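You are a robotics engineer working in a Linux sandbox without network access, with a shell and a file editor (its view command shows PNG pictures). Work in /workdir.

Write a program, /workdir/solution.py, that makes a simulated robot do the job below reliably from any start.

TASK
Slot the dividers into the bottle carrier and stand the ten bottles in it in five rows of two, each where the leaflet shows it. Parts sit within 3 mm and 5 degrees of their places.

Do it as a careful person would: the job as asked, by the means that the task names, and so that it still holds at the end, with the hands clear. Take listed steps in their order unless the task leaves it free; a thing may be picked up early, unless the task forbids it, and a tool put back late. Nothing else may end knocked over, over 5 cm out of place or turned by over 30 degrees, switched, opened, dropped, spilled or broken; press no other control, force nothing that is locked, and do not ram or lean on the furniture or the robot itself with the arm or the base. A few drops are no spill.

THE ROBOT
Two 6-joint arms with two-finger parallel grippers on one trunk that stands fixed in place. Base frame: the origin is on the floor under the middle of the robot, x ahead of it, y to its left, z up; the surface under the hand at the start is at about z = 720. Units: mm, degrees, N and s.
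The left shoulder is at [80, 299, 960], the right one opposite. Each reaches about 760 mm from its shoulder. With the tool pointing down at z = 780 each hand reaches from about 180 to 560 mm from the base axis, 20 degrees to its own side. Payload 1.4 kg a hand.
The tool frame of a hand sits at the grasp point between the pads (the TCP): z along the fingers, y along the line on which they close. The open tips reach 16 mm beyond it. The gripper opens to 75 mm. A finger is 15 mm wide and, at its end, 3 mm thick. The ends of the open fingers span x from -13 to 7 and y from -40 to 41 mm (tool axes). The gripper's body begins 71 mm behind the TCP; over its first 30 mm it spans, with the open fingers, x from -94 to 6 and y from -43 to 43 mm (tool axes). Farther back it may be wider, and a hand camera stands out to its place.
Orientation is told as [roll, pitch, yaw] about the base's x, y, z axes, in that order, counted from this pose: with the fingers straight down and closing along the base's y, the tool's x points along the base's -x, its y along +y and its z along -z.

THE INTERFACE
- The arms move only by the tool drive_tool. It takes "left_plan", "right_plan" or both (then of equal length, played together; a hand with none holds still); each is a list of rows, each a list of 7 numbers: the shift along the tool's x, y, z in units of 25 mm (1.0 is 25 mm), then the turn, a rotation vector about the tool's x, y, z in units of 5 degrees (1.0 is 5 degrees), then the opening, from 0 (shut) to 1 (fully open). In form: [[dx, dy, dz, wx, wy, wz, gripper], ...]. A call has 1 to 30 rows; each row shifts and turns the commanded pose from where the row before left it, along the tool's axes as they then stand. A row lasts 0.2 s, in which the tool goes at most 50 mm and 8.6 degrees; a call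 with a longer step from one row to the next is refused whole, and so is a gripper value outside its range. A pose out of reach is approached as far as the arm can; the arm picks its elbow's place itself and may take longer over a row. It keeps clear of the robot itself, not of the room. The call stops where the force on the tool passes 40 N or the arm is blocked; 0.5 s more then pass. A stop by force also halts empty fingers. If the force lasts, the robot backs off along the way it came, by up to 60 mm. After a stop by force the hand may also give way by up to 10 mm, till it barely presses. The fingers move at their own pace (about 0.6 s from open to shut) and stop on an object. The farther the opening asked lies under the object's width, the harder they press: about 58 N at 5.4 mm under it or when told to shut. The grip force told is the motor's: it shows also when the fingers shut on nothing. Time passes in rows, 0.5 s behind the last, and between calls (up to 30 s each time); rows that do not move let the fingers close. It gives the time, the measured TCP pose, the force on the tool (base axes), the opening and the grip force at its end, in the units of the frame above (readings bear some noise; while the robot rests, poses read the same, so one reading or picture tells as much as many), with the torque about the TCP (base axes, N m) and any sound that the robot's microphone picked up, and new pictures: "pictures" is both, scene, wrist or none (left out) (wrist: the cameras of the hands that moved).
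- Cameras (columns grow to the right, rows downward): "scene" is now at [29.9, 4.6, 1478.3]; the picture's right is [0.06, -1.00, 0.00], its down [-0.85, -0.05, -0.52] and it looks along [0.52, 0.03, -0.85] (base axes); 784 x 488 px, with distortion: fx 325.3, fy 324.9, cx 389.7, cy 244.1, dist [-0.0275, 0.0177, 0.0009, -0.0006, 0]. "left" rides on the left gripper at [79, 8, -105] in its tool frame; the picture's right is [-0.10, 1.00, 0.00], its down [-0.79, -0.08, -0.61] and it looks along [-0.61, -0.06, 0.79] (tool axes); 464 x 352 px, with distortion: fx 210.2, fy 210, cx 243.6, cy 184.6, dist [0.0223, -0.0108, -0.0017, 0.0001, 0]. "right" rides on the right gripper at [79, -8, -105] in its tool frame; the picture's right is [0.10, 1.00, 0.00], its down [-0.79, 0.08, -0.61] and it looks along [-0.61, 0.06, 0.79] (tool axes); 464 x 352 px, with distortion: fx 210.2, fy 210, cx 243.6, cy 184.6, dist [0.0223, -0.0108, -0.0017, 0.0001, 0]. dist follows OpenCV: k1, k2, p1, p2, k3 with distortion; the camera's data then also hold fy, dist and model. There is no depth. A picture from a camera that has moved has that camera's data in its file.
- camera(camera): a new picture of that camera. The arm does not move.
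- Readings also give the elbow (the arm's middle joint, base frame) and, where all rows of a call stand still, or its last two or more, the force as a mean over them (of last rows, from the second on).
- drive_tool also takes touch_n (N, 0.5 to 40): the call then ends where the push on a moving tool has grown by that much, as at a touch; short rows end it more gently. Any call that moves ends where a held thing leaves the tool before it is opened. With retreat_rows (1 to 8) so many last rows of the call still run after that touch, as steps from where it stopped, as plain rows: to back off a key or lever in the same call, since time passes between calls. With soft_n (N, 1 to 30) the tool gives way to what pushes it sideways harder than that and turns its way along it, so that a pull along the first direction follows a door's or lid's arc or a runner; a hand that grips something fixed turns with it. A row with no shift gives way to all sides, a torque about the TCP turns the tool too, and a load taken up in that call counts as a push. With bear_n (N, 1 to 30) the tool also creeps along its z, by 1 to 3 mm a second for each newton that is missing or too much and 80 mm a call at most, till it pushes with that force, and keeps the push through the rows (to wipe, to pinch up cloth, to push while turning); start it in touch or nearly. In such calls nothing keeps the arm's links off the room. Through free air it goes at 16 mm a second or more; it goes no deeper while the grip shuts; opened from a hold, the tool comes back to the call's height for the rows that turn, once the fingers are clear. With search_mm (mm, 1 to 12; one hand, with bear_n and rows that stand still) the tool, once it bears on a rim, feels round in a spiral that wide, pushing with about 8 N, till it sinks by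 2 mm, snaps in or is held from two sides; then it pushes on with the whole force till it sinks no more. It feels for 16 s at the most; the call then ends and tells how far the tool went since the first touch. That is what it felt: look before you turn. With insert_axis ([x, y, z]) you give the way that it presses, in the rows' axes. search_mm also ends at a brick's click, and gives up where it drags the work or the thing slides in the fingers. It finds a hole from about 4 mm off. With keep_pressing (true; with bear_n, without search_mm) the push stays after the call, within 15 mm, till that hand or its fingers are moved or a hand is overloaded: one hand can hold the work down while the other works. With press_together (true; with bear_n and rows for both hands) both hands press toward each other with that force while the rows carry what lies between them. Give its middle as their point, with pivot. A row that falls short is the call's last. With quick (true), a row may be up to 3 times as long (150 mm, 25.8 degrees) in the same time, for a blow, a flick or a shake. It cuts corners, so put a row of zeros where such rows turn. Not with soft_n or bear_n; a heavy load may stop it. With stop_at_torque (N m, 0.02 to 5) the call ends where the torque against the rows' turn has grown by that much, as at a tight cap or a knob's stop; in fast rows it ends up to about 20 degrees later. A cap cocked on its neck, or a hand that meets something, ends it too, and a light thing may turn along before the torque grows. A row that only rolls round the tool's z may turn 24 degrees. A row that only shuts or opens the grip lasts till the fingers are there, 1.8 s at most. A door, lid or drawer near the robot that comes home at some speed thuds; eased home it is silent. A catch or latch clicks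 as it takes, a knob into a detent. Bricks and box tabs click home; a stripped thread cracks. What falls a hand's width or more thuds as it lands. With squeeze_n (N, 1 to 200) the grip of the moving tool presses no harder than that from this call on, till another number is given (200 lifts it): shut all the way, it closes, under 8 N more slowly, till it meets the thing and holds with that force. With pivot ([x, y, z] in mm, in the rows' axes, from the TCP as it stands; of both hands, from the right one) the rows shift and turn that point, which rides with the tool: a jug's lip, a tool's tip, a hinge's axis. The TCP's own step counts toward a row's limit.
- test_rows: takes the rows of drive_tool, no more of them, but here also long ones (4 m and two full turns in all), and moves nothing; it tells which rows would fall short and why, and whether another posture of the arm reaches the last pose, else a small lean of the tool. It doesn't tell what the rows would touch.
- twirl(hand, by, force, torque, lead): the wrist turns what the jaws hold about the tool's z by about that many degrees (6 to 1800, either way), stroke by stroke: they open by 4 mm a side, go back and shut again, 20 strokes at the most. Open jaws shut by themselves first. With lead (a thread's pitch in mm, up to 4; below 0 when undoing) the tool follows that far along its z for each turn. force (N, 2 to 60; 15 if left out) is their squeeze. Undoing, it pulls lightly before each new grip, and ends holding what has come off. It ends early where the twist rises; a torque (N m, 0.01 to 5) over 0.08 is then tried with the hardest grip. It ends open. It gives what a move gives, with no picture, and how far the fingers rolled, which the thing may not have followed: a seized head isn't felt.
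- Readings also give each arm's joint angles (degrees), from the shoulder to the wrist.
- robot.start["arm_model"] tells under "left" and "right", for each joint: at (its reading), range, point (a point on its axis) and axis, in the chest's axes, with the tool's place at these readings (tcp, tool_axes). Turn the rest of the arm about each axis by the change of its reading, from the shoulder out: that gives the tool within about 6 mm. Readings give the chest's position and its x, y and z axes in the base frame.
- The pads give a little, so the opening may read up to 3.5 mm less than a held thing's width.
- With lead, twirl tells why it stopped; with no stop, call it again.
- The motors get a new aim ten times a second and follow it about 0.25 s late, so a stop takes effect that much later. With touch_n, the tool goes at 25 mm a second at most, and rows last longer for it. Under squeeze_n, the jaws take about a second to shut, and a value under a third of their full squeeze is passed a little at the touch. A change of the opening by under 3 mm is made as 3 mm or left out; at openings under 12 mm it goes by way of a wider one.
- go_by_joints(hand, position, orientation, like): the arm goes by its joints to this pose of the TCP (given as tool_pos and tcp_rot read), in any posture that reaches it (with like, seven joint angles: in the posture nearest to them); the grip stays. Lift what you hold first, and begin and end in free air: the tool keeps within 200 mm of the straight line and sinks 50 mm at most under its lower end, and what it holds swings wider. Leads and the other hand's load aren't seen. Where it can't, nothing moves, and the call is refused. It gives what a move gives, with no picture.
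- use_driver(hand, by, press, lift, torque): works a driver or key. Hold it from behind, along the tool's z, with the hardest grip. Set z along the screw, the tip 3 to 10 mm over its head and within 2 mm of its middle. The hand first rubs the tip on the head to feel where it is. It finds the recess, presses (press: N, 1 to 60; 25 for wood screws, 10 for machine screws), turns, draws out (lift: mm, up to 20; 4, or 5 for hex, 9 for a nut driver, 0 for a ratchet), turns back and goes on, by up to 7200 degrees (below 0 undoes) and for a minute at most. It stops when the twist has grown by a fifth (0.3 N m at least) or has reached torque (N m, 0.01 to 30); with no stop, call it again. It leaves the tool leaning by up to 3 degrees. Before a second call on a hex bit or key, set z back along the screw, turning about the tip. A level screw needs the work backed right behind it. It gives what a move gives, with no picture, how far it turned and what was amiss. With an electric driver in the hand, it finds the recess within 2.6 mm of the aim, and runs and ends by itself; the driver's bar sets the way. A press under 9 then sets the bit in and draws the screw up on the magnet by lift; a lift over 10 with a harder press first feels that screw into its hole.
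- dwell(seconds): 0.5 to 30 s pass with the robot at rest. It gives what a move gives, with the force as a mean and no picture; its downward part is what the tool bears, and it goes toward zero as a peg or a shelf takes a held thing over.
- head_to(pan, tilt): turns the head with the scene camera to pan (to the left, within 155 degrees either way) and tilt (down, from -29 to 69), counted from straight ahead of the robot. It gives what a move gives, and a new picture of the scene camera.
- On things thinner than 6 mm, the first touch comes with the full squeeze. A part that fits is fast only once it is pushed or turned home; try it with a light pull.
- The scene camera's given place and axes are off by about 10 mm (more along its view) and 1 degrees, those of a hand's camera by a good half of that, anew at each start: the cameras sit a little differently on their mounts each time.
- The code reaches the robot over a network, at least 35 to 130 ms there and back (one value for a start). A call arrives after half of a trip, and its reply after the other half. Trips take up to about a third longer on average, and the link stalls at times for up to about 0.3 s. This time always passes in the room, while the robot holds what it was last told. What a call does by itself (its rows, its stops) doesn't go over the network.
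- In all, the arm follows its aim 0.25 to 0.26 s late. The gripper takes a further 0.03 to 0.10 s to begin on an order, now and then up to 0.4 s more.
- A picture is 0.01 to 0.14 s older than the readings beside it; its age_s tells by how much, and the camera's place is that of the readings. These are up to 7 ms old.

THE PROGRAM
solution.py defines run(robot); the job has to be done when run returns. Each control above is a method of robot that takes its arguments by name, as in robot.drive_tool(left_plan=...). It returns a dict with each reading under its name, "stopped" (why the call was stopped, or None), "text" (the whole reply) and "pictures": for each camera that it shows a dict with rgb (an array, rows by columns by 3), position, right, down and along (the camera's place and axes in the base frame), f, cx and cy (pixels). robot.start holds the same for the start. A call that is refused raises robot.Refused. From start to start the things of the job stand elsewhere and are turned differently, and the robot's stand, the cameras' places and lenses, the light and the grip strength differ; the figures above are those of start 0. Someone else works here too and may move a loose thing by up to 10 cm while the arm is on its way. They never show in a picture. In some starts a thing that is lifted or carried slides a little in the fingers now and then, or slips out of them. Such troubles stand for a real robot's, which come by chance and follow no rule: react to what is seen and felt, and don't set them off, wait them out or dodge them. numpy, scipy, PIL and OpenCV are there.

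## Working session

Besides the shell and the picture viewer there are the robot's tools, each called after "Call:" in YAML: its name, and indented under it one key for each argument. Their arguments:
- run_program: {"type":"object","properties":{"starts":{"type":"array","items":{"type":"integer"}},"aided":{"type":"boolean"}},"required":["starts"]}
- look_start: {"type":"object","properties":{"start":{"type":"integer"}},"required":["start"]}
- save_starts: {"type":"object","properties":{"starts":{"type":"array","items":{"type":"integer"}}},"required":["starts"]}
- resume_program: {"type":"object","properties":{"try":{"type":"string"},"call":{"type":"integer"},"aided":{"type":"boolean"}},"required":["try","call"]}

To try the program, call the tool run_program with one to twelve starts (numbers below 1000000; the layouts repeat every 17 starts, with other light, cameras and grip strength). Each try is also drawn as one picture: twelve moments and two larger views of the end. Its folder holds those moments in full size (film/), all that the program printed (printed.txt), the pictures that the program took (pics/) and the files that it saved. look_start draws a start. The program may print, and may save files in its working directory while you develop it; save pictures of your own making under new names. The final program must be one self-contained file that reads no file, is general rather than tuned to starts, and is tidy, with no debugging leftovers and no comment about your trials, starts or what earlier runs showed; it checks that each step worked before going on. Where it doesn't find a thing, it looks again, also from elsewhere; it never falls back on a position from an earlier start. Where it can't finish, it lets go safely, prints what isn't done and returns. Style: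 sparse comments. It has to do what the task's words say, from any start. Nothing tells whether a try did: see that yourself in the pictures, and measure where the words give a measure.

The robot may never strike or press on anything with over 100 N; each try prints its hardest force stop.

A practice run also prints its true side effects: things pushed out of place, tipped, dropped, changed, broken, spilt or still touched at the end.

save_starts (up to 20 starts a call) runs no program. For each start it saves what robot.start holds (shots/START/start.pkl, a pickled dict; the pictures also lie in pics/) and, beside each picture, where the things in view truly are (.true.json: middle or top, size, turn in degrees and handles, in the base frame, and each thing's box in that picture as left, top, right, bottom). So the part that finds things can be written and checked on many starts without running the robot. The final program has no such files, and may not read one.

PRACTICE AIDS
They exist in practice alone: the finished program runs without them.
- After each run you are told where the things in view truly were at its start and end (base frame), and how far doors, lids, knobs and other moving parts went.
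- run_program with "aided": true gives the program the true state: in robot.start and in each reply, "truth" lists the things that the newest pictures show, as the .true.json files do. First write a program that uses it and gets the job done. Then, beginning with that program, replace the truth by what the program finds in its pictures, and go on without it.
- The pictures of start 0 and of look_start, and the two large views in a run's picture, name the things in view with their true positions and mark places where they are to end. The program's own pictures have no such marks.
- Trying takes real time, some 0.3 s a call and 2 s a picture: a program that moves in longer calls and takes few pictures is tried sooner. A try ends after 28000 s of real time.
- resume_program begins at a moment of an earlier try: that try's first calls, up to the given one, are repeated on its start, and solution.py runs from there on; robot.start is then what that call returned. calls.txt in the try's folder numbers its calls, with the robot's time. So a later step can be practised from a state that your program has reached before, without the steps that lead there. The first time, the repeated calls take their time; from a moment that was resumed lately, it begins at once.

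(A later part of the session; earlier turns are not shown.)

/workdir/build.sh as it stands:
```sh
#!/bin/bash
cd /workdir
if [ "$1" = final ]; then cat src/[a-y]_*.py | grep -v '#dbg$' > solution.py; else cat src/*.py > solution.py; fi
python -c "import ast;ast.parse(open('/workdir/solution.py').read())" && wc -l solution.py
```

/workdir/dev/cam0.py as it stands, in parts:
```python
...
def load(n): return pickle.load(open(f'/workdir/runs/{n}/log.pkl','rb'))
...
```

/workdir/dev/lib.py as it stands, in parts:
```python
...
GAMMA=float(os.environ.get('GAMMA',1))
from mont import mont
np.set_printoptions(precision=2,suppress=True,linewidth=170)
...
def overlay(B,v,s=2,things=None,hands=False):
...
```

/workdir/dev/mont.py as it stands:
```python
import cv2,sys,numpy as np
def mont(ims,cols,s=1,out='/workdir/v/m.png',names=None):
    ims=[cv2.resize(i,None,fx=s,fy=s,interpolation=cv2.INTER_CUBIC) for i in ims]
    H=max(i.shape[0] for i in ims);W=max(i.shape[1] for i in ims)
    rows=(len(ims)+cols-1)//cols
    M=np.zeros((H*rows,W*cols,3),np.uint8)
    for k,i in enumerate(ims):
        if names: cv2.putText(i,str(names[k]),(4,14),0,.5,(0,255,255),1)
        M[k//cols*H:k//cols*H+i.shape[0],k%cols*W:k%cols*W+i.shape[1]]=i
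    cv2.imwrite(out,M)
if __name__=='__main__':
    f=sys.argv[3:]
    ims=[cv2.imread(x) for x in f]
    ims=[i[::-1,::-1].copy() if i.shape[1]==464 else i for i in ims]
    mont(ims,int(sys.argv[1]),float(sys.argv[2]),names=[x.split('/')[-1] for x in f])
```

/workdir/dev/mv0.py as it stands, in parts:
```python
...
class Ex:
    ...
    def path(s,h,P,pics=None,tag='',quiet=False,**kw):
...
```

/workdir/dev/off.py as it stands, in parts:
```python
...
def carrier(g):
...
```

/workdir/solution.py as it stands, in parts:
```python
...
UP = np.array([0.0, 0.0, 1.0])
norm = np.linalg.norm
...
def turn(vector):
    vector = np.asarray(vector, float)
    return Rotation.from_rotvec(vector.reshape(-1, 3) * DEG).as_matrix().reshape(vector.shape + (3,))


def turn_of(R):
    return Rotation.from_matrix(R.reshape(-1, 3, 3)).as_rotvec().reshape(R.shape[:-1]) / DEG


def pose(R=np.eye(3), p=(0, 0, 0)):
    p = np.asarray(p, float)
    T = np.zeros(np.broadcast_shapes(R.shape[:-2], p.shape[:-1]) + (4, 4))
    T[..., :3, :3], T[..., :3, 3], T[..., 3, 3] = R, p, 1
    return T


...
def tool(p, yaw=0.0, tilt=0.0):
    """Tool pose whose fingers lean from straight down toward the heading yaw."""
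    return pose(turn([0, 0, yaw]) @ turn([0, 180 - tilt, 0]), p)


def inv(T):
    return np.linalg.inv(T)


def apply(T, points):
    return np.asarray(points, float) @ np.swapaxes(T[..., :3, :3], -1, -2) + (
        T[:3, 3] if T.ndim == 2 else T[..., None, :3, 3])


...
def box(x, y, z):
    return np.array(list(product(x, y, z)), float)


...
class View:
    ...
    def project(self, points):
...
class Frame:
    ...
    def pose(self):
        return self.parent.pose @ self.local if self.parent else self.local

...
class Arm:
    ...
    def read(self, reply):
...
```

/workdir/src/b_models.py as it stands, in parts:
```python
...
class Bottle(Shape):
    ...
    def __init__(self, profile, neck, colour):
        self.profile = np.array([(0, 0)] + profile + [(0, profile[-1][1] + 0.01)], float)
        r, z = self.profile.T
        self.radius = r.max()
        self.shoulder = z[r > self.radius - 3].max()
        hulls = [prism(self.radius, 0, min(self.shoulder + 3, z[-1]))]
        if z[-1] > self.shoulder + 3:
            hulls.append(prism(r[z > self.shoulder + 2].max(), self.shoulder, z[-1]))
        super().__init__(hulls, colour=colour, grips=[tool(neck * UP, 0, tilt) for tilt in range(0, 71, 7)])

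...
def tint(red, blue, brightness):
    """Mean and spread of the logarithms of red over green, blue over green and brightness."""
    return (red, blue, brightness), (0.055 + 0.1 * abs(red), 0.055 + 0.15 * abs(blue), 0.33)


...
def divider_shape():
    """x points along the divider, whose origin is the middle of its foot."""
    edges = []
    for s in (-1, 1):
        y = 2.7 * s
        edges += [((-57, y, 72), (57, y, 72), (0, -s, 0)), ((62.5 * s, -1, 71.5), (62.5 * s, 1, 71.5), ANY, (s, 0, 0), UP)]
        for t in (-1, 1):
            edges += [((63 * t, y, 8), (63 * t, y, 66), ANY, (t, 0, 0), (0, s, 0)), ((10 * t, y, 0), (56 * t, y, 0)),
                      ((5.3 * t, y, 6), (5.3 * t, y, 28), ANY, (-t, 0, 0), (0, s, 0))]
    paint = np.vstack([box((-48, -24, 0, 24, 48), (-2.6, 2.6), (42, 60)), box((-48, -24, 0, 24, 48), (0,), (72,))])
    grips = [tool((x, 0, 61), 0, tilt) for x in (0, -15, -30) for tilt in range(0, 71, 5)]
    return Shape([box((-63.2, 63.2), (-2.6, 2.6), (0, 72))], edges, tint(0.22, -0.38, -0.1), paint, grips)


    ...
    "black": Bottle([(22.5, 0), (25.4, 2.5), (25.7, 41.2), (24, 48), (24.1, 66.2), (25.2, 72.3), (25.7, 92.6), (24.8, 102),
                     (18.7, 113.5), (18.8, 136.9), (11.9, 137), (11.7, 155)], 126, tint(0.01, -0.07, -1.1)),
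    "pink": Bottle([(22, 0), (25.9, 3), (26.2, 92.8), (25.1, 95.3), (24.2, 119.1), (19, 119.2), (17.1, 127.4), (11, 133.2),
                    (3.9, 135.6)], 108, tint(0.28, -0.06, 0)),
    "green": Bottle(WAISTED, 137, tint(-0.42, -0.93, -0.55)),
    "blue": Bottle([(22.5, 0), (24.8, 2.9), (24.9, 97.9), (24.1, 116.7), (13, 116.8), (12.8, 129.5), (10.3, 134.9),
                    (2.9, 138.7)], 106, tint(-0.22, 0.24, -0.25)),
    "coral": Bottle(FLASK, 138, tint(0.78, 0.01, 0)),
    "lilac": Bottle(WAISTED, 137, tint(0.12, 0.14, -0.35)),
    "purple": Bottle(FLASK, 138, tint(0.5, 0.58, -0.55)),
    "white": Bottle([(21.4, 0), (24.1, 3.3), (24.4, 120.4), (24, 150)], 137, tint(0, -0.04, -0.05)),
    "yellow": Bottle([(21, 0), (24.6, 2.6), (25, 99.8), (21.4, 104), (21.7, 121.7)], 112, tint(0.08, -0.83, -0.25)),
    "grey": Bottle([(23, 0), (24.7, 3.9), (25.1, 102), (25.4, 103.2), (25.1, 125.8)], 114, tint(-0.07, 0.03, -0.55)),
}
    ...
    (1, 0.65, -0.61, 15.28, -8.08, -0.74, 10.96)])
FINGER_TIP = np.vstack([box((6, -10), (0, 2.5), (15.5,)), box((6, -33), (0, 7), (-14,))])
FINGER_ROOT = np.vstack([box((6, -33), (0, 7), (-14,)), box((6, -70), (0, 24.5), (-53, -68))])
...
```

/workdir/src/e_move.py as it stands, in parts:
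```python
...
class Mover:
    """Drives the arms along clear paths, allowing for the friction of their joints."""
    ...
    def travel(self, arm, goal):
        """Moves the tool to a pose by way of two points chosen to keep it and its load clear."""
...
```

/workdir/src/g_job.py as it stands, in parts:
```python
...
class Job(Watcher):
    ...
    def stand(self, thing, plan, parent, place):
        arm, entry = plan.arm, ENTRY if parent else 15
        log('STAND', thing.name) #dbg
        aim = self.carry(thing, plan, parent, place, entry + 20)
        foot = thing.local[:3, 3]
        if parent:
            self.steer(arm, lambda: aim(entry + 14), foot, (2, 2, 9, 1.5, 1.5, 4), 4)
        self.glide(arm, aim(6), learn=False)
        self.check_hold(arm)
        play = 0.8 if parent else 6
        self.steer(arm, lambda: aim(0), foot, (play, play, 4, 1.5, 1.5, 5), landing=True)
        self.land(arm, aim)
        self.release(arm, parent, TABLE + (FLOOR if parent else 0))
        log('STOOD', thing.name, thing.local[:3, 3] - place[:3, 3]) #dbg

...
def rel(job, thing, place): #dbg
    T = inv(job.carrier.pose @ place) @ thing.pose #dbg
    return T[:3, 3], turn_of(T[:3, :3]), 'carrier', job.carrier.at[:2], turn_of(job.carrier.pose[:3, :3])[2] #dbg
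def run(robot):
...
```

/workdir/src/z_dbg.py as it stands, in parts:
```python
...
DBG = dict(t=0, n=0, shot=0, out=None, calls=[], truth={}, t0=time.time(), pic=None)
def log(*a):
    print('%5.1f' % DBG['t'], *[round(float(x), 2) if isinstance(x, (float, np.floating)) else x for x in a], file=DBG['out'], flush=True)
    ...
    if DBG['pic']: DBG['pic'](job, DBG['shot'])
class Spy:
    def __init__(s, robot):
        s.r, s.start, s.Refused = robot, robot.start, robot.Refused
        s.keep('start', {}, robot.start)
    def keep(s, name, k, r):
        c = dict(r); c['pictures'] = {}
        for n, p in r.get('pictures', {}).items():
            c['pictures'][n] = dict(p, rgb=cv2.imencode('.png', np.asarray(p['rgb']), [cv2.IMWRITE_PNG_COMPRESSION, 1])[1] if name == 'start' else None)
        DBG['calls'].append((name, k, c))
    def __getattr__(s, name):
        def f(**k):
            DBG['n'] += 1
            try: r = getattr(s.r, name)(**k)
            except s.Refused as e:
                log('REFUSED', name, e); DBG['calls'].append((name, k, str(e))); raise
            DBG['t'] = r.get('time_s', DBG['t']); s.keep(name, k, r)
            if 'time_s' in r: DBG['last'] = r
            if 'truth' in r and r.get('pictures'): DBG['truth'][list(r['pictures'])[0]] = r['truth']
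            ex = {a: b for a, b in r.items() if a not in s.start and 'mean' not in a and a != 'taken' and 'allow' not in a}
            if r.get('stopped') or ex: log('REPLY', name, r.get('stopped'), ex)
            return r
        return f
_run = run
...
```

```bash
cd /workdir/dev; ls ../src; sed -n 1,8p t5.py | cut -c1-150; python -c "
from lib import *
print(Mover.travel.__globals__['__name__'])"; sed -i "s#^from mont import mont#exec(open('/workdir/src/z_dbg.py').read().split('class Spy')[0])\nfrom mont import mont#" lib.py; sed -i '/^exec(open/d' t5.py; python t5.py 0 | grep -v "follow\|steer\|hold\|land\|grip\|  F\|down\|enter" | cut -c1-170
```

```text
a_geo.py
b_models.py
c_vision.py
d_arm.py
e_move.py
f_watch.py
g_job.py
z_dbg.py
# kinematic dry run with true poses and a perfect robot
from lib import *
exec(open('../src/z_dbg.py').read().split('class Spy')[0])
class Fake:
    class Refused(Exception): pass
    def __init__(s,st):
        s.start=st;s.r=dict(st);s.n=0
        s.ch={h:Chain(st['arm_model'][h],shift(*st['chest position'])) for h in('left','right')}
lib
  0.0   travel left room [60. 60.] via [269.81 291.59 980.36] [469.99 330.   980.  ] [470. 330. 980.] lack 0.0 0.0 0.0
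  2.8   travel right room [60. 60.] via [ 311.79 -360.46  955.64] [ 469.99 -330.    979.99] [ 470. -330.  980.] lack 0.0 0.0 0.0
  5.2   spot [420. 190. 720.] 30.89 28.83
  5.2 PICK coral [419. 273. 724.] left merit 30.89 at [  0.   0. 138.] tilt 7.0
  5.2   travel left room [60.   13.95] via [469.98 330.   979.99] [419.   273.   905.51] [419.   273.   905.51] lack 0.0 0.0 0.0
 15.0 STAND coral
 15.0   travel left room [27. 23.] via [418.99 273.   897.  ] [420. 190. 943.] [420. 190. 893.] lack 0.0 0.0 0.0
 27.8 STOOD coral [-3.72  1.15  0.  ]
 27.8   travel right room [60. 60.] via [ 469.98 -330.    979.99] [484.19 -76.24 936.43] [484.19 -76.24 936.43] lack 0.0 0.0 0.0
 32.2 PICK divider [543. 275. 724.] left merit 24.68 at [-30.   0.  61.] tilt 20.0
 32.2   travel left room [16.32 18.56] via [438.88 257.43 953.9 ] [513.07 277.09 826.  ] [513.07 277.09 826.  ] lack 0.0 0.0 0.0
 43.4 SLOT 91.5
 43.4   travel left room [26.99 31.3 ] via [509.52 207.18 989.99] [527.32  90.61 880.  ] [527.32  90.61 880.  ] lack 0.0 0.0 0.0
 64.6 SLOTTED [-0.01  0.01 -3.  ] [ 0.  0. -0.] carrier [580.  10.] 15.0
 64.6   spot [490. 230. 720.] 29.54 26.67
 64.6 PICK pink [426. 359. 724.] left merit 29.54 at [  0.   0. 108.] tilt 7.0
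 64.6   travel left room [16.41 20.16] via [527.3   90.63 878.  ] [426.   359.   939.61] [426.   359.   889.61] lack 0.0 0.0 0.0
 78.2 STAND pink
 78.2   travel left room [27. 23.] via [426. 359. 867.] [353.17 323.15 913.  ] [490. 230. 863.] lack 0.0 0.0 0.17
 93.2 STOOD pink [-3.3   0.54  0.  ]
 93.2   travel right room [60. 60.] via [484.16 -76.25 936.42] [ 499.98 -135.16  936.43] [ 499.98 -135.16  936.43] lack 0.0 0.0 0.0
 95.0 PICK divider [547. 325. 724.] left merit 22.41 at [ 0.  0. 61.] tilt 40.0
 95.0   travel left room [16.19 17.49] via [499.43 299.39 937.86] [547. 325. 826.] [547. 325. 826.] lack 0.0 0.0 0.0
106.4 SLOT 30.5
106.4   travel left room [23.46 31.3 ] via [477.05 321.4  989.98] [572.08  39.46 879.99] [572.08  39.46 879.99] lack 0.0 0.0 0.0
128.8 SLOTTED [-0.02  0.02 -3.01] [ 0.  0. -0.] carrier [580.  10.] 15.0
128.8   spot [430. 530. 720.] 30.85 28.87
128.8 PICK white [432. 445. 724.] left merit 30.85 at [  0.   0. 137.] tilt 14.0
128.8   travel left room [20.88 13.51] via [470.06 169.85 937.99] [432.   445.   904.01] [432.   445.   904.01] lack 0.0 0.54 0.0
142.0 STAND white
142.0   travel left room [27. 23.] via [431.98 444.99 896.  ] [429.98 529.99 892.  ] [429.99 529.99 892.  ] lack 0.0 1.8 0.0
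153.6 STOOD white [-2.86 -1.77  0.  ]
153.6   travel right room [60.   45.19] via [ 499.97 -135.17  936.43] [ 515.77 -194.08  936.43] [ 515.77 -194.08  936.43] lack 0.0 0.0 0.0
155.4 PICK divider [550. 375. 724.] left merit 18.29 at [ 0.  0. 61.] tilt 50.0
155.4   travel left room [15.87 18.06] via [465.71 469.78 952.36] [550. 375. 826.] [550. 375. 826.] lack 0.0 0.0 0.0
167.4 SLOT -30.5
167.4   travel left room [26.98 31.3 ] via [560.55 305.79 989.97] [587.86 -19.47 879.99] [587.86 -19.47 879.99] lack 0.0 0.0 0.0
190.0 SLOTTED [-0.01  0.02 -3.01] [ 0.  0. -0.] carrier [580.  10.] 15.0
190.0   travel right room [45.19 45.19] via [ 515.76 -194.09  936.43] [ 531.55 -253.01  936.44] [ 531.56 -253.01  936.43] lack 0.0 0.0 0.0
191.8 PICK divider [554. 425. 724.] left merit -45.38 at [-30.   0.  61.] tilt 65.0
191.8   travel left room [17.43 18.01] via [587.84 -19.45 827.98] [475.06 341.08 996.  ] [524.07 427.09 826.  ] lack 0.0 0.0 0.0
206.2 SLOT -91.5
206.2   travel left room [24.68 31.3 ] via [397.87 319.93 929.97] [574.69 -86.15 879.98] [574.69 -86.15 879.98] lack 0.0 0.0 0.0
230.8 SLOTTED [-0.01  0.02 -3.01] [ 0. -0. -0.] carrier [580.  10.] 15.0
230.8   travel left room [11.88 46.96] via [574.67 -86.12 827.98] [446.19 210.31 968.3 ] [519.63 276.69 918.3 ] lack 0.0 0.0 0.0
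238.2 PICK black [ 391. -375.  724.] right merit 26.72 at [  0.   0. 126.] tilt 63.0
238.2   travel right room [45.2  20.57] via [ 531.54 -253.01  936.44] [ 391.   -375.    909.01] [ 391.   -375.    909.01] lack 0.0 0.0 0.0
249.6 STAND black
249.6   travel right room [26.99  3.48] via [ 390.98 -374.99  994.98] [ 570.73   37.5  1114.99] [579.33 136.12 944.99] lack 0.0 0.0 0.0
265.4     nudge [ 0.    0.    0.   -0.55  0.    0.  ] got [-0.   -0.    0.   -0.55 -0.   -0.  ] urge [0. 0. 0. 0. 0. 0.]
272.0 STOOD black [-0.11 -0.06  0.  ]
272.0   spot [430.  80. 720.] 30.88 8.51
272.0   spot [520. 220. 720.] 30.34 8.19
272.0   spot [440.  30. 720.] 30.67 8.54
272.0   spot [570. 230. 720.] 27.44 8.31
272.0   spot [390. 110. 720.] 30.24 7.83
272.0   spot [480. 250. 720.] 30.86 7.46
272.0   spot [390.  50. 720.] 30.86 8.55
272.0   spot [530. 270. 720.] 30.68 8.54
272.0   spot [450. -20. 720.] 30.12 8.56
272.0   spot [660. 200. 720.] 19.95 5.94
272.0   travel right room [20.35 60.  ] via [579.44 136.22 914.06] [ 453.46  -32.88 1017.4 ] [453.46 -32.88 967.4 ] lack 0.0 0.0 0.0
276.0 PICK pink [486.7  230.54 720.  ] left merit 7.83 at [  0.   0. 108.] tilt 28.0
276.0   travel left room [46.96 20.34] via [519.62 276.69 918.3 ] [486.7  230.54 935.61] [486.7  230.54 885.61] lack 0.0 0.0 0.0
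289.6 STAND pink
289.6   travel left room [22.99  2.98] via [486.66 230.55 972.99] [517.5  119.57 926.99] [517.5  119.57 926.99] lack 0.0 0.0 0.0
300.2     nudge [ 0.    0.    0.   -0.54  0.    0.  ] got [ 0.   -0.    0.   -0.55  0.   -0.  ] urge [0. 0. 0. 0. 0. 0.]
306.8 STOOD pink [-0.01  0.01  0.  ]
306.8   travel left room [18.67 52.55] via [517.92 119.39 944.71] [535.41 217.77 918.3 ] [535.42 217.77 918.3 ] lack 0.0 0.07 0.0
311.2 PICK green [ 561. -241.  724.] right merit 18.42 at [  0.   0. 137.] tilt 56.0
311.2   travel right room [60.   19.57] via [453.45 -32.89 967.39] [ 561.   -241.    952.41] [ 561.   -241.    902.41] lack 0.0 0.0 0.0
324.6 STAND green
324.6   travel right room [24.27 11.56] via [ 560.97 -241.01 1005.97] [595.1   77.19 955.98] [595.11  77.19 955.98] lack 0.0 1.44 0.0
336.4     nudge [ 0.    0.    0.   -0.49  0.    0.  ] got [-0.    0.   -0.   -0.49 -0.    0.  ] urge [0. 0. 0. 0. 0. 0.]
342.6 STOOD green [-0.07 -0.03  0.  ]
342.6   spot [440.  40. 720.] 30.63 5.48
342.6   spot [450. -10. 720.] 30.68 5.47
342.6   spot [420.  90. 720.] 30.24 5.48
342.6   spot [460. -60. 720.] 30.69 5.48
342.6   spot [400.  10. 720.] 30.68 5.48
342.6   spot [410. -40. 720.] 30.67 5.47
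342.6   spot [530. 220. 720.] 27.31 1.84
342.6   spot [ 480. -110.  720.] 30.67 5.47
342.6   spot [580. 240. 720.] 27.83 2.0
342.6   spot [480. 240. 720.] 25.98 0.38
342.6   travel left room [52.55 60.  ] via [535.4  217.77 918.3 ] [469.2  213.29 966.19] [469.2  213.29 966.19] lack 0.0 0.0 0.0
344.4 PICK blue [ 390. -285.  724.] right merit 5.31 at [  0.   0. 106.] tilt 49.0
344.4   travel right room [11.79 24.66] via [595.39  77.39 907.48] [ 386.8  -215.07  942.71] [ 390.   -285.    892.71] lack 0.0 0.0 0.0
357.8 STAND blue
357.8   travel right room [26.98 10.18] via [ 316.84 -218.27  914.98] [533.3   60.63 924.99] [533.3   60.63 924.99] lack 0.0 0.0 0.0
370.0     nudge [ 0.    0.    0.   -0.53  0.    0.  ] got [-0.   -0.    0.   -0.53 -0.    0.  ] urge [0. 0. 0. 0. 0. 0.]
376.8 STOOD blue [-0.04 -0.01  0.  ]
376.8   travel left room [60. 60.] via [469.19 213.29 966.18] [ 371.3   346.48 1036.63] [ 371.3   346.48 1036.63] lack 0.0 0.0 0.0
379.4 PICK coral [416.28 191.15 720.  ] right merit 20.91 at [  0.   0. 138.] tilt 56.0
379.4   travel right room [10.56 16.36] via [533.53  60.76 947.76] [416.27 191.15 901.51] [416.28 191.15 901.51] lack 0.0 0.0 0.0
390.6 STAND coral
390.6   travel right room [22.98 12.74] via [375.13 134.45 942.96] [ 481.    -56.77 1006.98] [610.88  18.27 956.98] lack 0.0 0.0 0.0
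403.0     nudge [ 0.    0.    0.   -0.51  0.    0.  ] got [-0.   -0.    0.   -0.51 -0.   -0.  ] urge [0. 0. 0. 0. 0. 0.]
409.2 STOOD coral [-0.08 -0.02  0.  ]
409.2   travel left room [60.   50.46] via [ 371.3   346.47 1036.63] [476.99 176.35 935.2 ] [476.99 176.35 935.2 ] lack 0.0 0.0 0.0
412.0 PICK lilac [ 564. -413.  724.] right merit 19.63 at [  0.   0. 137.] tilt 42.0
412.0   travel right room [18.39 14.74] via [585.59 -77.18 960.59] [ 564.   -413.    902.41] [ 564.   -413.    902.41] lack 0.0 0.0 0.0
424.8 STAND lilac
424.8   travel right room [26.98 12.4 ] via [ 563.96 -412.99 1065.97] [549.07   1.7  955.99] [549.07   1.7  955.99] lack 0.0 0.0 0.0
437.8     nudge [ 0.    0.    0.   -0.48  0.    0.  ] got [-0.    0.   -0.   -0.48 -0.   -0.  ] urge [0. 0. 0. 0. 0. 0.]
444.0 STOOD lilac [-0.03 -0.01  0.  ]
444.0   travel left room [50.47 54.37] via [476.97 176.35 935.2 ] [542.19 168.06 952.11] [542.19 168.06 952.11] lack 0.0 0.0 0.0
445.8 PICK purple [ 475. -242.  724.] right merit 17.46 at [  0.   0. 138.] tilt 49.0
445.8   travel right room [18.28 15.3 ] via [549.53   1.98 907.5 ] [ 465.3  -172.68  955.51] [ 475.   -242.    905.51] lack 0.0 0.0 0.0
457.6 STAND purple
457.6   travel right room [26.98 14.42] via [ 465.26 -172.68 1006.97] [626.68 -40.65 956.98] [626.68 -40.65 956.98] lack 0.0 0.0 0.0
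468.6     nudge [ 0.    0.    0.   -0.47  0.    0.  ] got [-0.    0.    0.   -0.47 -0.   -0.  ] urge [0. 0. 0. 0. 0. 0.]
474.8 STOOD purple [-0.05 -0.01  0.  ]
474.8   travel right room [17.36 60.  ] via [627.08 -40.46 960.6 ] [ 505.15 -197.76  919.53] [ 505.15 -197.76  919.53] lack 0.0 0.0 0.0
478.8 PICK white [427.14 528.23 720.  ] left merit 15.83 at [  0.   0. 137.] tilt 49.0
478.8   travel left room [54.36 15.3 ] via [542.18 168.06 952.1 ] [427.14 528.23 950.01] [427.14 528.23 900.01] lack 0.0 0.0 0.0
492.8 STAND white
492.8   travel left room [22.98 11.75] via [ 404.59  431.78 1001.97] [ 467.29  -73.92 1065.99] [564.85 -57.17 955.99] lack 0.0 0.0 0.0
508.8     nudge [ 0.    0.    0.   -0.47  0.    0.  ] got [ 0.   -0.    0.01 -0.48  0.    0.  ] urge [0. 0. 0. 0. 0. 0.]
515.0 STOOD white [-0.04  0.04  0.  ]
515.0   travel left room [15.81 40.16] via [565.21 -57.39 909.1 ] [570.38  75.07 935.2 ] [570.38  75.07 935.2 ] lack 0.0 0.0 0.0
517.2 PICK yellow [ 478. -414.  724.] right merit 17.3 at [  0.   0. 112.] tilt 70.0
517.2   travel right room [60.   19.06] via [ 505.14 -197.76  919.53] [ 478.   -414.    925.71] [ 478.   -414.    875.71] lack 0.0 0.0 0.0
530.0 STAND yellow
530.0   travel right room [26.98  3.8 ] via [ 410.44 -395.6   980.97] [642.47 -99.57 930.98] [642.48 -99.57 930.98] lack 0.0 0.0 0.0
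542.6     nudge [ 0.   0.   0.  -0.6  0.   0. ] got [-0.  -0.   0.  -0.6  0.   0. ] urge [0. 0. 0. 0. 0. 0.]
548.8 STOOD yellow [-0.06  0.01  0.  ]
548.8   travel left room [40.15 60.  ] via [570.36  75.07 935.2 ] [516.56  36.52 966.18] [516.56  36.52 966.19] lack 0.0 0.0 0.0
550.6 PICK grey [ 532. -328.  724.] right merit 12.41 at [  0.   0. 114.] tilt 70.0
550.6   travel right room [11.72 19.06] via [642.6  -99.56 880.76] [ 466.25 -253.99  989.81] [ 532.   -328.    879.81] lack 0.0 0.0 0.0
564.8 STAND grey
564.8   travel right room [26.98  4.95] via [ 531.98 -328.    872.96] [ 580.66 -116.13 1102.98] [ 580.66 -116.13  932.98] lack 0.0 0.0 0.0
578.2     nudge [ 0.    0.    0.   -0.68  0.    0.  ] got [ 0.   -0.    0.   -0.68  0.    0.  ] urge [0. 0. 0. 0. 0. 0.]
584.4 STOOD grey [-0.06  0.01  0.  ]
cpu 15.053429365158081
```

```bash
cd /workdir/dev; python - <<'E'
s=open('../src/b_models.py').read()
for a,b in(("126, tint(0.01","131, tint(0.01"),("108, tint","112, tint"),("WAISTED, 137","WAISTED, 141"),("106, tint","110, tint"),("FLASK, 138","FLASK, 142"),("137, tint(0, ","141, tint(0, "),("112, tint(0.08","117, tint(0.08"),("114, tint","120, tint")):
    assert a in s,a; s=s.replace(a,b)
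s=s.replace("tool(neck * UP, 0, tilt)","tool((-3, 0, neck), 0, tilt)")
s=s.replace("box((6, -10), (0, 2.5), (15.5,)),","box((0,), (0, 2.5), (16.3,)), box((6, -10), (0, 2.6), (13,)),")
s=s.replace("for x in (0, -15, -30)","for x in (0, -20, -40)")
open('../src/b_models.py','w').write(s)
s=open('../src/g_job.py').read()
s=s.replace("        log('STOOD', thing.name, thing.local[:3, 3] - place[:3, 3]) #dbg","        log('STOOD', thing.name, thing.local[:3, 3] - place[:3, 3], 'true', true(self, thing, parent, place)) #dbg")
s=s.replace("    return T[:3, 3], turn_of(T[:3, :3]), 'carrier'","    return T[:3, 3], turn_of(T[:3, :3]), 'true', true(job, thing, job.carrier, place), 'carrier'")
open('../src/g_job.py','w').write(s)
s=open('../src/z_dbg.py').read()
s=s.replace("class Spy:","""def true(job, thing, parent, place):
    L = [t for k in ('scene', 'left', 'right') for t in DBG['truth'].get(k, [])]
    c = [t for t in L if t['name'] == 'bottle carrier']
    m = [t for t in L if thing.name in t['name'] and 'tray' not in t['name'] and norm(t['centre'] - thing.middle) < 24]
    if not c or not m: return None
    C = pose(turn([0, 0, c[0]['yaw'] + 90]), [*c[0]['centre'][:2], 720]) if parent else np.eye(4)
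    if parent and abs(turn_of(job.carrier.pose[:3, :3])[2] - c[0]['yaw'] - 90) < .6: C[:3, :3] = job.carrier.pose[:3, :3]
    return str(apply(inv(C @ place), m[0]['centre']) - UP * thing.shape.height / 2) + ' tilt %s abs %s' % (m[0]['tilt'], thing.middle - m[0]['centre'])
class Spy:""")
open('../src/z_dbg.py','w').write(s)
E
cat > replay.py <<'E'
# replay.py RUN shots(comma) [scale] [cams]: replays a run with its own program and draws the chosen looks
import sys,os,pickle,glob,io
os.environ.setdefault('OPENBLAS_NUM_THREADS','1')
run_=sys.argv[1];want=[int(x) for x in sys.argv[2].split(',')];sc=float(sys.argv[3]) if len(sys.argv)>3 else 1.3
cams=sys.argv[4] if len(sys.argv)>4 else 'lrs'
D=glob.glob(f'/workdir/runs/*{run_}')[0]
exec(compile(open(f'/workdir/dev/prog/{os.path.basename(D)[:3]}.py').read(),'prog','exec'))
exec('def overlay'+open('/workdir/dev/lib.py').read().split('def overlay')[1].split('import json')[0])
from mont import mont
C=pickle.load(open(D+'/calls.pkl','rb'));F=sorted(glob.glob(D+'/pics/*.png'),key=lambda f:int(os.path.basename(f).split('_')[0]))[3:]
class Rep:
    class Refused(Exception): pass
    def __init__(s):
        s.start=C[0][2];s.i=0;s.p=0
        for p in s.start['pictures'].values(): p['rgb']=cv2.imdecode(p['rgb'],1)
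    def __getattr__(s,name):
        def f(**k):
            s.i+=1;n,kk,r=C[s.i];assert n==name,(s.i,n,name)
            if isinstance(r,str): raise s.Refused(r)
            for c,p in r['pictures'].items():
                assert c in F[s.p],(c,F[s.p]);r=dict(r,pictures={c:dict(p,rgb=cv2.imread(F[s.p])[:,:,::-1].copy())});s.p+=1
            return r
        return f
ims=[];nm=[]
class Done(BaseException): pass
def pic(job,n):
    if n in want:
        for v in job.views:
            k=v.camera.parent.name[0] if v.camera.parent else 's'
            if k not in cams: continue
            im=overlay(job.belief,v,sc*(1 if k!='s' or 'w' in cams else 2.2),things=[type('x',(),dict(known=False))] if 'n' in cams else None)
            if k=='s' and 'w' not in cams:
                h=[a for a in job.arms if a.held];c=v.project(h[0].held.middle if h else job.carrier.middle)*sc*2.2
                im=cv2.getRectSubPix(im,(int(464*sc),int(352*sc)),tuple(c.tolist()))
            ims.append(im);nm.append(f'{n}{k}')
    if n>=max(want):
        globals()['job']=job;raise Done
DBG['pic']=pic;DBG['out']=io.StringIO()
try: _run(Spy(Rep()))
except Done: pass
finally:
    if ims: mont(ims,min(len(ims),max(1,int(1900/max(i.shape[1] for i in ims)))),names=nm)
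E
mkdir -p prog; cat >> ../build.sh <<'E'
n=$(ls runs | tail -1 | cut -c1-3); cp solution.py dev/prog/$(printf %03d $((10#$n+1))).py
E
../build.sh
```

```text
1375 solution.py
```

Call:
run_program:
  starts: [3,14]
  aided: true

```text
start 3: the program crashed; ended at 33 s after 22 calls; force stops 0; side effects: none; picture: runs/009_start3/film.png
truly, at the start (base frame, mm): bottle carrier middle [573.0, -6.0, 771.0], turned -94.0 degrees; divider middle [518.0, 395.0, 760.0], turned -91.0 degrees; divider middle [517.0, 345.0, 760.0], turned -91.0 degrees; divider middle [515.0, 295.0, 760.0], turned -91.0 degrees; divider middle [514.0, 245.0, 760.0], turned -91.0 degrees; small black sports bottle middle [399.0, -399.0, 801.0], turned 0.0 degrees; small pink bottle middle [393.0, 323.0, 792.0], turned 36.0 degrees; small green bottle middle [571.0, -268.0, 798.0], turned 74.0 degrees; small blue bottle middle [399.0, -309.0, 793.0], turned 111.0 degrees; coral pocket flask middle [391.0, 237.0, 800.0], turned 147.0 degrees; small lilac bottle middle [571.0, -440.0, 798.0], turned -175.0 degrees; purple pocket flask middle [485.0, -268.0, 800.0], turned -138.0 degrees; small white bottle middle [395.0, 409.0, 799.0], turned -102.0 degrees; small yellow bottle middle [485.0, -440.0, 785.0], turned -64.0 degrees; small grey bottle middle [540.0, -354.0, 787.0], turned -27.0 degrees; small bottle tray middle [485.0, -354.0, 726.0], turned -90.0 degrees
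truly, at the end (base frame, mm): bottle carrier middle [573.0, -6.0, 771.0], turned -94.0 degrees; divider middle [518.0, 395.0, 760.0], turned -91.0 degrees; divider middle [517.0, 345.0, 760.0], turned -91.0 degrees; divider middle [515.0, 295.0, 760.0], turned -91.0 degrees; divider middle [514.0, 245.0, 760.0], turned -91.0 degrees; small black sports bottle middle [399.0, -399.0, 801.0], turned 0.0 degrees; small pink bottle middle [393.0, 323.0, 792.0], turned 36.0 degrees; small green bottle middle [571.0, -268.0, 798.0], turned 74.0 degrees; small blue bottle middle [399.0, -309.0, 793.0], turned 111.0 degrees; coral pocket flask middle [391.0, 237.0, 800.0], turned 147.0 degrees; small lilac bottle middle [571.0, -440.0, 798.0], turned -175.0 degrees; purple pocket flask middle [485.0, -268.0, 800.0], turned -138.0 degrees; small white bottle middle [395.0, 409.0, 799.0], turned -102.0 degrees; small yellow bottle middle [485.0, -440.0, 785.0], turned -64.0 degrees; small grey bottle middle [540.0, -354.0, 787.0], turned -27.0 degrees; divider tray middle [481.0, 321.0, 732.0], turned -91.0 degrees
Traceback (most recent call last):
  File "solution.py", line 1372, in run
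    try: _run(Spy(robot))
         ~~~~^^^^^^^^^^^^
  File "solution.py", line 1327, in run
    Job(robot).work()
    ~~~~~~~~~~~~~~~^^
  File "solution.py", line 1318, in work
    self.do_divider(slot)
    ~~~~~~~~~~~~~~~^^^^^^
  File "solution.py", line 1300, in do_divider
    self.set_aside(bottle, bottle.at)
    ~~~~~~~~~~~~~~^^^^^^^^^^^^^^^^^^^
  File "solution.py", line 1130, in set_aside
    self.pick(thing, plan)
    ~~~~~~~~~^^^^^^^^^^^^^
  File "solution.py", line 1166, in pick
    raise Trouble("the %s is not where it was" % thing.name)
<run_path>.Trouble: the coral is not where it was

start 14: the program crashed; ended at 290 s after 282 calls; force stops 0; side effects: carrier divider0 is still touched; picture: runs/009_start14/film.png
truly, at the start (base frame, mm): bottle carrier middle [533.0, -4.0, 771.0], turned -92.0 degrees; divider middle [560.0, 393.0, 760.0], turned -100.0 degrees; divider middle [550.0, 344.0, 760.0], turned -100.0 degrees; divider middle [541.0, 295.0, 760.0], turned -100.0 degrees; divider middle [532.0, 246.0, 760.0], turned -100.0 degrees; small black sports bottle middle [387.0, -364.0, 801.0], turned 0.0 degrees; small pink bottle middle [425.0, 342.0, 792.0], turned 27.0 degrees; small green bottle middle [559.0, -233.0, 798.0], turned 74.0 degrees; small blue bottle middle [387.0, -274.0, 793.0], turned 111.0 degrees; coral pocket flask middle [409.0, 257.0, 800.0], turned 138.0 degrees; small lilac bottle middle [559.0, -405.0, 798.0], turned -175.0 degrees; purple pocket flask middle [473.0, -233.0, 800.0], turned -138.0 degrees; small white bottle middle [441.0, 426.0, 799.0], turned -111.0 degrees; small yellow bottle middle [473.0, -405.0, 785.0], turned -64.0 degrees; small grey bottle middle [528.0, -319.0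, 787.0], turned -27.0 degrees; small bottle tray middle [473.0, -319.0, 726.0], turned -90.0 degrees
truly, at the end (base frame, mm): bottle carrier middle [533.0, -4.0, 771.0], turned -92.0 degrees; divider middle [531.0, -96.0, 766.0], turned -92.0 degrees; divider middle [533.0, -35.0, 766.0], turned -92.0 degrees; divider middle [534.0, 27.0, 766.0], turned -92.0 degrees; divider middle [536.0, 88.0, 766.0], turned -92.0 degrees; small black sports bottle middle [387.0, -364.0, 801.0], turned 0.0 degrees; small pink bottle middle [489.0, 504.0, 788.0], turned -23.0 degrees; small green bottle middle [559.0, -233.0, 798.0], turned 74.0 degrees; small blue bottle middle [387.0, -274.0, 793.0], turned 111.0 degrees; coral pocket flask middle [406.0, 513.0, 796.0], turned 178.0 degrees; small lilac bottle middle [559.0, -405.0, 798.0], turned -175.0 degrees; purple pocket flask middle [473.0, -233.0, 800.0], turned -138.0 degrees; small white bottle middle [567.0, 495.0, 795.0], turned -112.0 degrees; small yellow bottle middle [473.0, -405.0, 785.0], turned -64.0 degrees; small grey bottle middle [528.0, -319.0, 787.0], turned -27.0 degrees; small bottle tray middle [473.0, -319.0, 726.0], turned -90.0 degrees
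Traceback (most recent call last):
  File "solution.py", line 1372, in run
    try: _run(Spy(robot))
         ~~~~^^^^^^^^^^^^
  File "solution.py", line 1327, in run
    Job(robot).work()
    ~~~~~~~~~~~~~~~^^
  File "solution.py", line 1318, in work
    self.do_divider(slot)
    ~~~~~~~~~~~~~~~^^^^^^
  File "solution.py", line 1304, in do_divider
    self.slot_in(thing, plan, slot)
    ~~~~~~~~~~~~^^^^^^^^^^^^^^^^^^^
  File "solution.py", line 1281, in slot_in
    self.check_hold(arm)
    ~~~~~~~~~~~~~~~^^^^^
  File "solution.py", line 1203, in check_hold
    raise Trouble("the %s is not seen in the hand" % thing.name)
<run_path>.Trouble: the divider is not seen in the hand
```

```bash
cd /workdir/runs; grep -v "shot" 009_start3/out.txt | cut -c1-200 | head -130
```

```text
  0.0   travel left room [60. 60.] via [ 287.7   329.22 1024.47] [ 260.  470. 1000.] [ 260.  470. 1000.] lack 0.0 0.0 0.0
  2.5    follow left 7 short [ 0.28  0.17 -0.58 -0.27  0.25  0.38] way [-1  1  1 -1 -1 -1] err [-0.65 -1.39 -1.53]
  2.5   travel right room [60. 60.] via [ 310.49 -368.87  955.14] [ 260. -470. 1000.] [ 260. -470. 1000.] lack 0.0 0.0 0.0
  4.8    follow right 6 short [0.38 0.01 0.35 0.35 0.28 0.48] way [-1 -1 -1  1 -1 -1] err [ 0.75  0.99 -1.43]
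  4.8   find carrier 0.71 [550.27  -1.96 720.  ]
  4.8   find blue 0.8 [ 377.62 -304.35  724.57]
  4.8   find pink 0.8 [384.23 333.78 723.75]
  4.8   find white 0.8 [387.94 417.46 723.5 ]
  4.8   find grey 0.65 [ 526.2  -357.18  723.69]
  4.8   find purple 0.75 [ 471.82 -269.35  723.63]
  4.8   find coral 0.71 [381.85 242.12 722.23]
  4.8   find black 0.7 [ 382.85 -402.34  723.93]
  4.8   find green 0.78 [ 559.2  -271.39  723.6 ]
  4.8   find lilac 0.78 [ 556.59 -445.97  723.6 ]
  4.8   find yellow 0.75 [ 468.69 -443.78  723.33]
  4.8   look carr:64 blac:72 pink:62 gree:79 blue:83 cora:37 lila:79 purp:76 whit:51 yell:76 grey:80
  4.8   travel left room [60. 60.] via [ 258.28  472.83 1011.3 ] [ 379.99  200.   1000.  ] [ 380.  200. 1000.] lack 0.0 0.0 0.0
 12.8    follow left 12 short [ 0.12  0.12  0.07  0.07 -0.39  0.21] way [ 1  1 -1  1 -1  1] err [-0.09 -0.29  0.31]
 12.8   travel right room [60. 60.] via [ 257.46 -464.05 1005.39] [ 379.99 -200.   1000.  ] [ 380. -200. 1000.] lack 0.0 0.0 0.0
 16.3    follow right 12 short [ 0.17 -0.01  0.18  0.08  0.18  0.03] way [ 1  1 -1  1  1  1] err [-0.14 -0.55 -0.78]
 16.3   look carr:52 blac:74 pink:67 blue:67 cora:66 lila:73 purp:54 whit:45 yell:53 grey:75
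 16.3   travel left room [60. 60.] via [378.14 194.19 997.93] [469.99 330.   980.  ] [470. 330. 980.] lack 0.0 0.0 0.0
 19.3    follow left 7 short [-0.05  0.56  0.81  0.47 -0.12 -0.29] way [-1  1 -1  1  1 -1] err [-0.84  0.85  0.48]
 19.3   travel right room [60. 60.] via [ 385.25 -200.5   996.38] [ 469.99 -330.    980.  ] [ 470. -330.  980.] lack 0.0 0.0 0.0
 21.8    follow right 7 short [ 0.04  0.42  0.23 -0.28  0.16 -0.26] way [-1  1 -1  1 -1 -1] err [-2.06 -0.27  2.15]
 21.8   look carr:55 blac:74 pink:71 gree:80 blue:82 cora:39 lila:77 purp:71 whit:47 yell:80 grey:71
 21.8   find divider 0.68 [537.99 251.91 721.98]
 21.8   find divider 0.67 [542.88 304.05 719.97]
 21.8   find divider 0.69 [539.02 355.49 720.13]
 21.8   find divider 0.56 [536.52 411.18 723.32]
 21.8   spot [380. 520. 720.] 30.47 27.96
 21.8 PICK coral [398.48 239.06 724.83] left merit 30.47 at [ -2.95   0.52 142.  ] tilt 14.0
 21.8   travel left room [60.   14.24] via [468.46 334.68 982.99] [395.63 239.21 906.4 ] [395.63 239.21 906.4 ] lack 0.0 0.0 0.0
 32.3    follow left 7 short [-0.08  0.36 -0.35  0.38 -0.08 -0.32] way [ 1 -1  1 -1  1  1] err [-4.07  0.33 -3.43]
 32.3   look carr:55 blac:73 pink:45 gree:71 blue:81 cora:29 lila:77 purp:67 whit:36 yell:80 grey:73 divi:27 divi:71 divi:60 divi:16
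 32.3 END real 43.44 cpu 12.64
```

```bash
cd /workdir/runs; grep -v "shot\|find\|travel\|look" 009_start14/out.txt | cut -c1-175 | awk '$1>20 && $1<50 || $1>105 && $1<160 || $1>270' ; cd ../dev; python replay.py 009_start3 1,2,3 1.3 lr
```

```text
 21.8    follow right 7 short [ 0.26  0.96  0.74 -0.95  0.15 -0.13] way [-1  1 -1 -1 -1 -1] err [1.41 1.4  3.77]
 21.8   spot [410. 510. 720.] 30.55 28.74
 21.8 PICK coral [407.26 250.33 720.49] left merit 30.55 at [ -2.95   0.52 142.  ] tilt 14.0
 32.3    follow left 6 short [ 0.4   0.34 -0.18  0.55  0.19  0.29] way [ 1 -1  1 -1  1  1] err [-3.35  2.61 -2.96]
 32.3    steer [ 4.2  -3.48  3.26 -0.07 -1.11 -0.37]
 35.1    follow left 6 short [ 0.06  0.   -0.05  0.45 -0.    0.01] way [ 1  1  1 -1  0  1] err [-2.13  0.89 -0.37]
 35.1    steer [ 2.16 -0.5   0.93 -0.08 -0.45 -0.1 ]
 37.0   gripped 46.1 46.79 49.9
 39.2    follow left 6 short [ 0.    1.11  0.71 -0.08  0.    0.  ] way [ 0 -1 -1  1  0  0] err [-5.4   1.77 -9.52]
 39.2   hold 0.82 slid [-0.63 -0.47  1.35] [0.07 0.43 0.02] w 46.1
 39.2 STAND coral
 45.9    follow left 25 short [ 0.14 -0.33  1.13 -0.04 -0.   -0.06] way [-1  1 -1 -1  0  1] err [-5.1  -3.53 -7.39]
 45.9   hold 0.82 slid [ 0.07 -0.06 -0.17] [-0.06  0.09  0.02] w 46.1
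 48.2    follow left 4 short [ 0.08 -0.71 -0.17  0.43  0.1   0.  ] way [-1  1  1 -1  1  0] err [-2.97 -2.76 -5.71]
 48.2   hold 0.83 slid [ 0.1  -0.03 -0.06] [-0.03 -0.01  0.02] w 46.1
 48.2    steer [ 6.42  2.69  4.98  0.21 -1.24  0.34]
105.3    follow left 7 short [ 0.    0.93  0.42  0.28 -0.    0.  ] way [ 0 -1 -1  1  0  0] err [ -2.62   1.76 -10.08]
105.3 SLOTTED [1.47 0.41 0.77] [-0.12 -0.37 -0.01] true [-0.21  0.55  3.  ] tilt 0 abs [ -3.8  -10.07  -1.99] carrier [526.14 -13.87] -3.07
105.3   spot [500. 500. 720.] 28.66 25.54
105.3 PICK pink [424.49 334.52 722.66] left merit 28.66 at [ -1.03  -2.82 112.  ] tilt 14.0
112.0    follow left 24 short [-0.1  -0.29  0.16  0.18  0.11  0.25] way [-1  1  1 -1  1  1] err [-0.49  0.36 -1.12]
112.0    steer [ 1.36  1.27 -0.65 -0.02 -0.51  0.02]
115.2    follow left 8 short [ 0.    0.09 -0.28 -0.15  0.1   0.  ] way [ 0  1  1 -1  1  0] err [-0.91 -0.39 -0.55]
115.2    steer [ 0.62 -0.34  0.84  0.02  0.03  0.13]
116.9   gripped 48.5 48.94 49.3
119.1    follow left 6 short [ 0.    1.08  0.19 -0.24  0.    0.  ] way [ 0 -1 -1  1  0  0] err [-3.93 -0.09 -7.31]
119.1   hold 0.81 slid [ 0.84  0.93 -2.46] [-1.12  0.43  0.01] w 48.5
119.1 STAND pink
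127.7    follow left 31 short [ 0.05  1.72  0.19  0.79  0.05 -0.21] way [-1 -1  1 -1 -1 -1] err [ -4.76  -2.36 -13.17]
127.7   hold 0.7 slid [-0.1  -0.01 -0.15] [ 0.05  0.02 -0.01] w 48.5
130.1    follow left 4 short [0.13 0.33 0.03 0.47 0.   0.11] way [ 1 -1  1 -1  0  1] err [-2.76 -0.07 -2.68]
130.1   hold 0.76 slid [-0.08  0.04 -0.01] [ 0.02  0.02 -0.  ] w 48.5
130.1    steer [ 5.44 -1.43  1.72  0.09 -1.09 -0.1 ]
132.2    land 3.35 left [-5.45  0.   -3.19]
135.9    follow left 8 short [ 0.    0.48  0.18  0.07  0.   -0.  ] way [ 0 -1 -1  1  0  0] err [-1.1  -0.35 -4.63]
135.9 STOOD pink [-8.35 -1.87 -0.05] true [-11.    4.    0.2] tilt 0 abs [ 2.64 -5.92 -0.25]
138.6    follow right 5 short [ 0.44  0.24 -0.93  0.03 -0.01 -0.02] way [-1 -1  1 -1  1  1] err [-5.7   1.95 -7.2 ]
138.6 PICK divider [539.77 286.21 722.47] left merit 24.49 at [ 0.  0. 61.] tilt 30.0
142.4    follow left 14 short [ 0.22  0.58  0.33  0.52 -0.3  -0.19] way [ 1 -1  1 -1 -1 -1] err [-1.36  1.08 -3.65]
142.4    steer [ 2.86 -3.52  4.54  0.02 -0.85 -0.04]
145.3    follow left 6 short [0.26 0.03 0.34 0.53 0.   0.1 ] way [ 1  1  1 -1  0  1] err [0.26 2.15 1.2 ]
145.3    steer [ 0.9  -2.72 -1.77  0.03 -0.07 -0.39]
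146.9     nudge [ 0.    0.    0.    0.   -0.82  0.  ] got [-0.22 -0.02 -0.01  0.02 -1.03 -0.01] urge [0. 0. 0. 0. 0. 0.]
146.9    steer [ 1.01  0.22 -1.92  0.92  0.08  0.13]
148.1   gripped 4.1 5.0 49.9
150.3    follow left 6 short [ 0.    0.84 -0.16 -0.2  -0.    0.  ] way [ 0 -1 -1  1  0  0] err [-1.82  0.8  -6.29]
150.3   hold 0.62 slid [ 0.96 -0.25  0.49] [ 0.27 -0.06  0.08] w 4.1
150.3 SLOT 30.5
155.7    follow left 19 short [ 0.18  0.18  0.38 -0.14  0.4   0.29] way [ 1  1 -1  1  1  1] err [-1.34  1.79 -0.92]
155.7   hold 0.63 slid [-1.87  0.05  1.1 ] [-0.07  0.29 -0.06] w 4.1
158.5    follow left 6 short [0.21 0.26 0.12 0.26 0.51 0.  ] way [ 1  1  1 -1  1  0] err [0.28 0.58 2.55]
158.5   hold 0.68 slid [-0.3   0.01  0.48] [-0.06  0.26 -0.02] w 4.1
158.5    steer [ 0.45  0.57 -4.3   0.52 -0.4   0.15]
273.4    follow left 27 short [ 0.35  0.14  0.05 -0.49  0.66  0.1 ] way [ 1  1 -1  1  1  1] err [ 0.4   2.58 -0.55]
273.4   hold 0.67 slid [-1.53  0.03  0.49] [-0.06 -0.11 -0.17] w 4.1
276.1    follow left 6 short [ 0.    0.6  -0.42  0.18  0.41  0.11] way [ 0  1  1 -1  1  1] err [0.18 2.05 2.74]
276.1   hold 0.7 slid [0.24 0.01 0.19] [ 0.01 -0.24 -0.02] w 4.1
276.1    steer [ 0.94 -1.27 -3.46  0.03  0.06  0.11]
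278.1     nudge [ 0.    0.    0.   -0.26  0.    0.2 ] got [-0.12 -0.04  0.01 -0.55 -0.02  0.11] urge [0. 0. 0. 0. 0. 0.]
278.1    steer [-1.23  0.69 -4.65  0.49  0.49  0.09]
279.6     nudge [0.   0.   0.   0.38 0.   0.25] got [-0.06 -0.03  0.66  0.24  0.03 -0.  ] urge [0. 0. 0. 0. 0. 0.]
279.6    steer [ 1.83 -2.67 -0.54 -0.15 -0.11  0.03]
281.4     nudge [ 0.    0.    0.   -0.65 -0.17  0.  ] got [ 0.03  0.03  0.55 -0.96 -0.33  0.  ] urge [0.   0.   0.   0.   0.   0.23]
281.4    steer [ 1.31 -0.74  1.9   0.36 -0.1   0.21]
283.0     nudge [ 0.    0.    0.   -0.29  0.    0.  ] got [-0.01 -0.01  0.   -0.19 -0.08  0.01] urge [0.   0.   0.   0.   0.   0.23]
283.0    steer [ 0.3  -0.06  1.27  0.51 -0.05  0.21]
285.8    follow left 8 short [ 0.08  0.36 -0.3  -0.07  0.4   0.  ] way [ 1  1  1 -1  1  0] err [-0.19  0.02  1.62]
285.8   hold 0.71 slid [-0.7   0.04  0.22] [-0.04  0.02 -0.04] w 4.1
285.8   entered [-0.47  0.47 42.84] [-0.37  0.24 -0.17] true [ 0.18  0.45 44.  ] tilt 0 abs [ -9.31 -10.14  -1.23] carrier [525.84 -14.21] -3.0
289.6    follow left 11 short [ 0.03  0.63 -0.12  0.26  0.35 -0.  ] way [ 1  1  1 -1  1  0] err [-0.06 -0.87  4.9 ]
289.6   F [-1.3, 1.0, 1.4]
289.6   hold None slid [-0.05  0.01 -0.02] [-0.    0.03 -0.02] w 4.1
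289.6 END real 443.69 cpu 25.97
```

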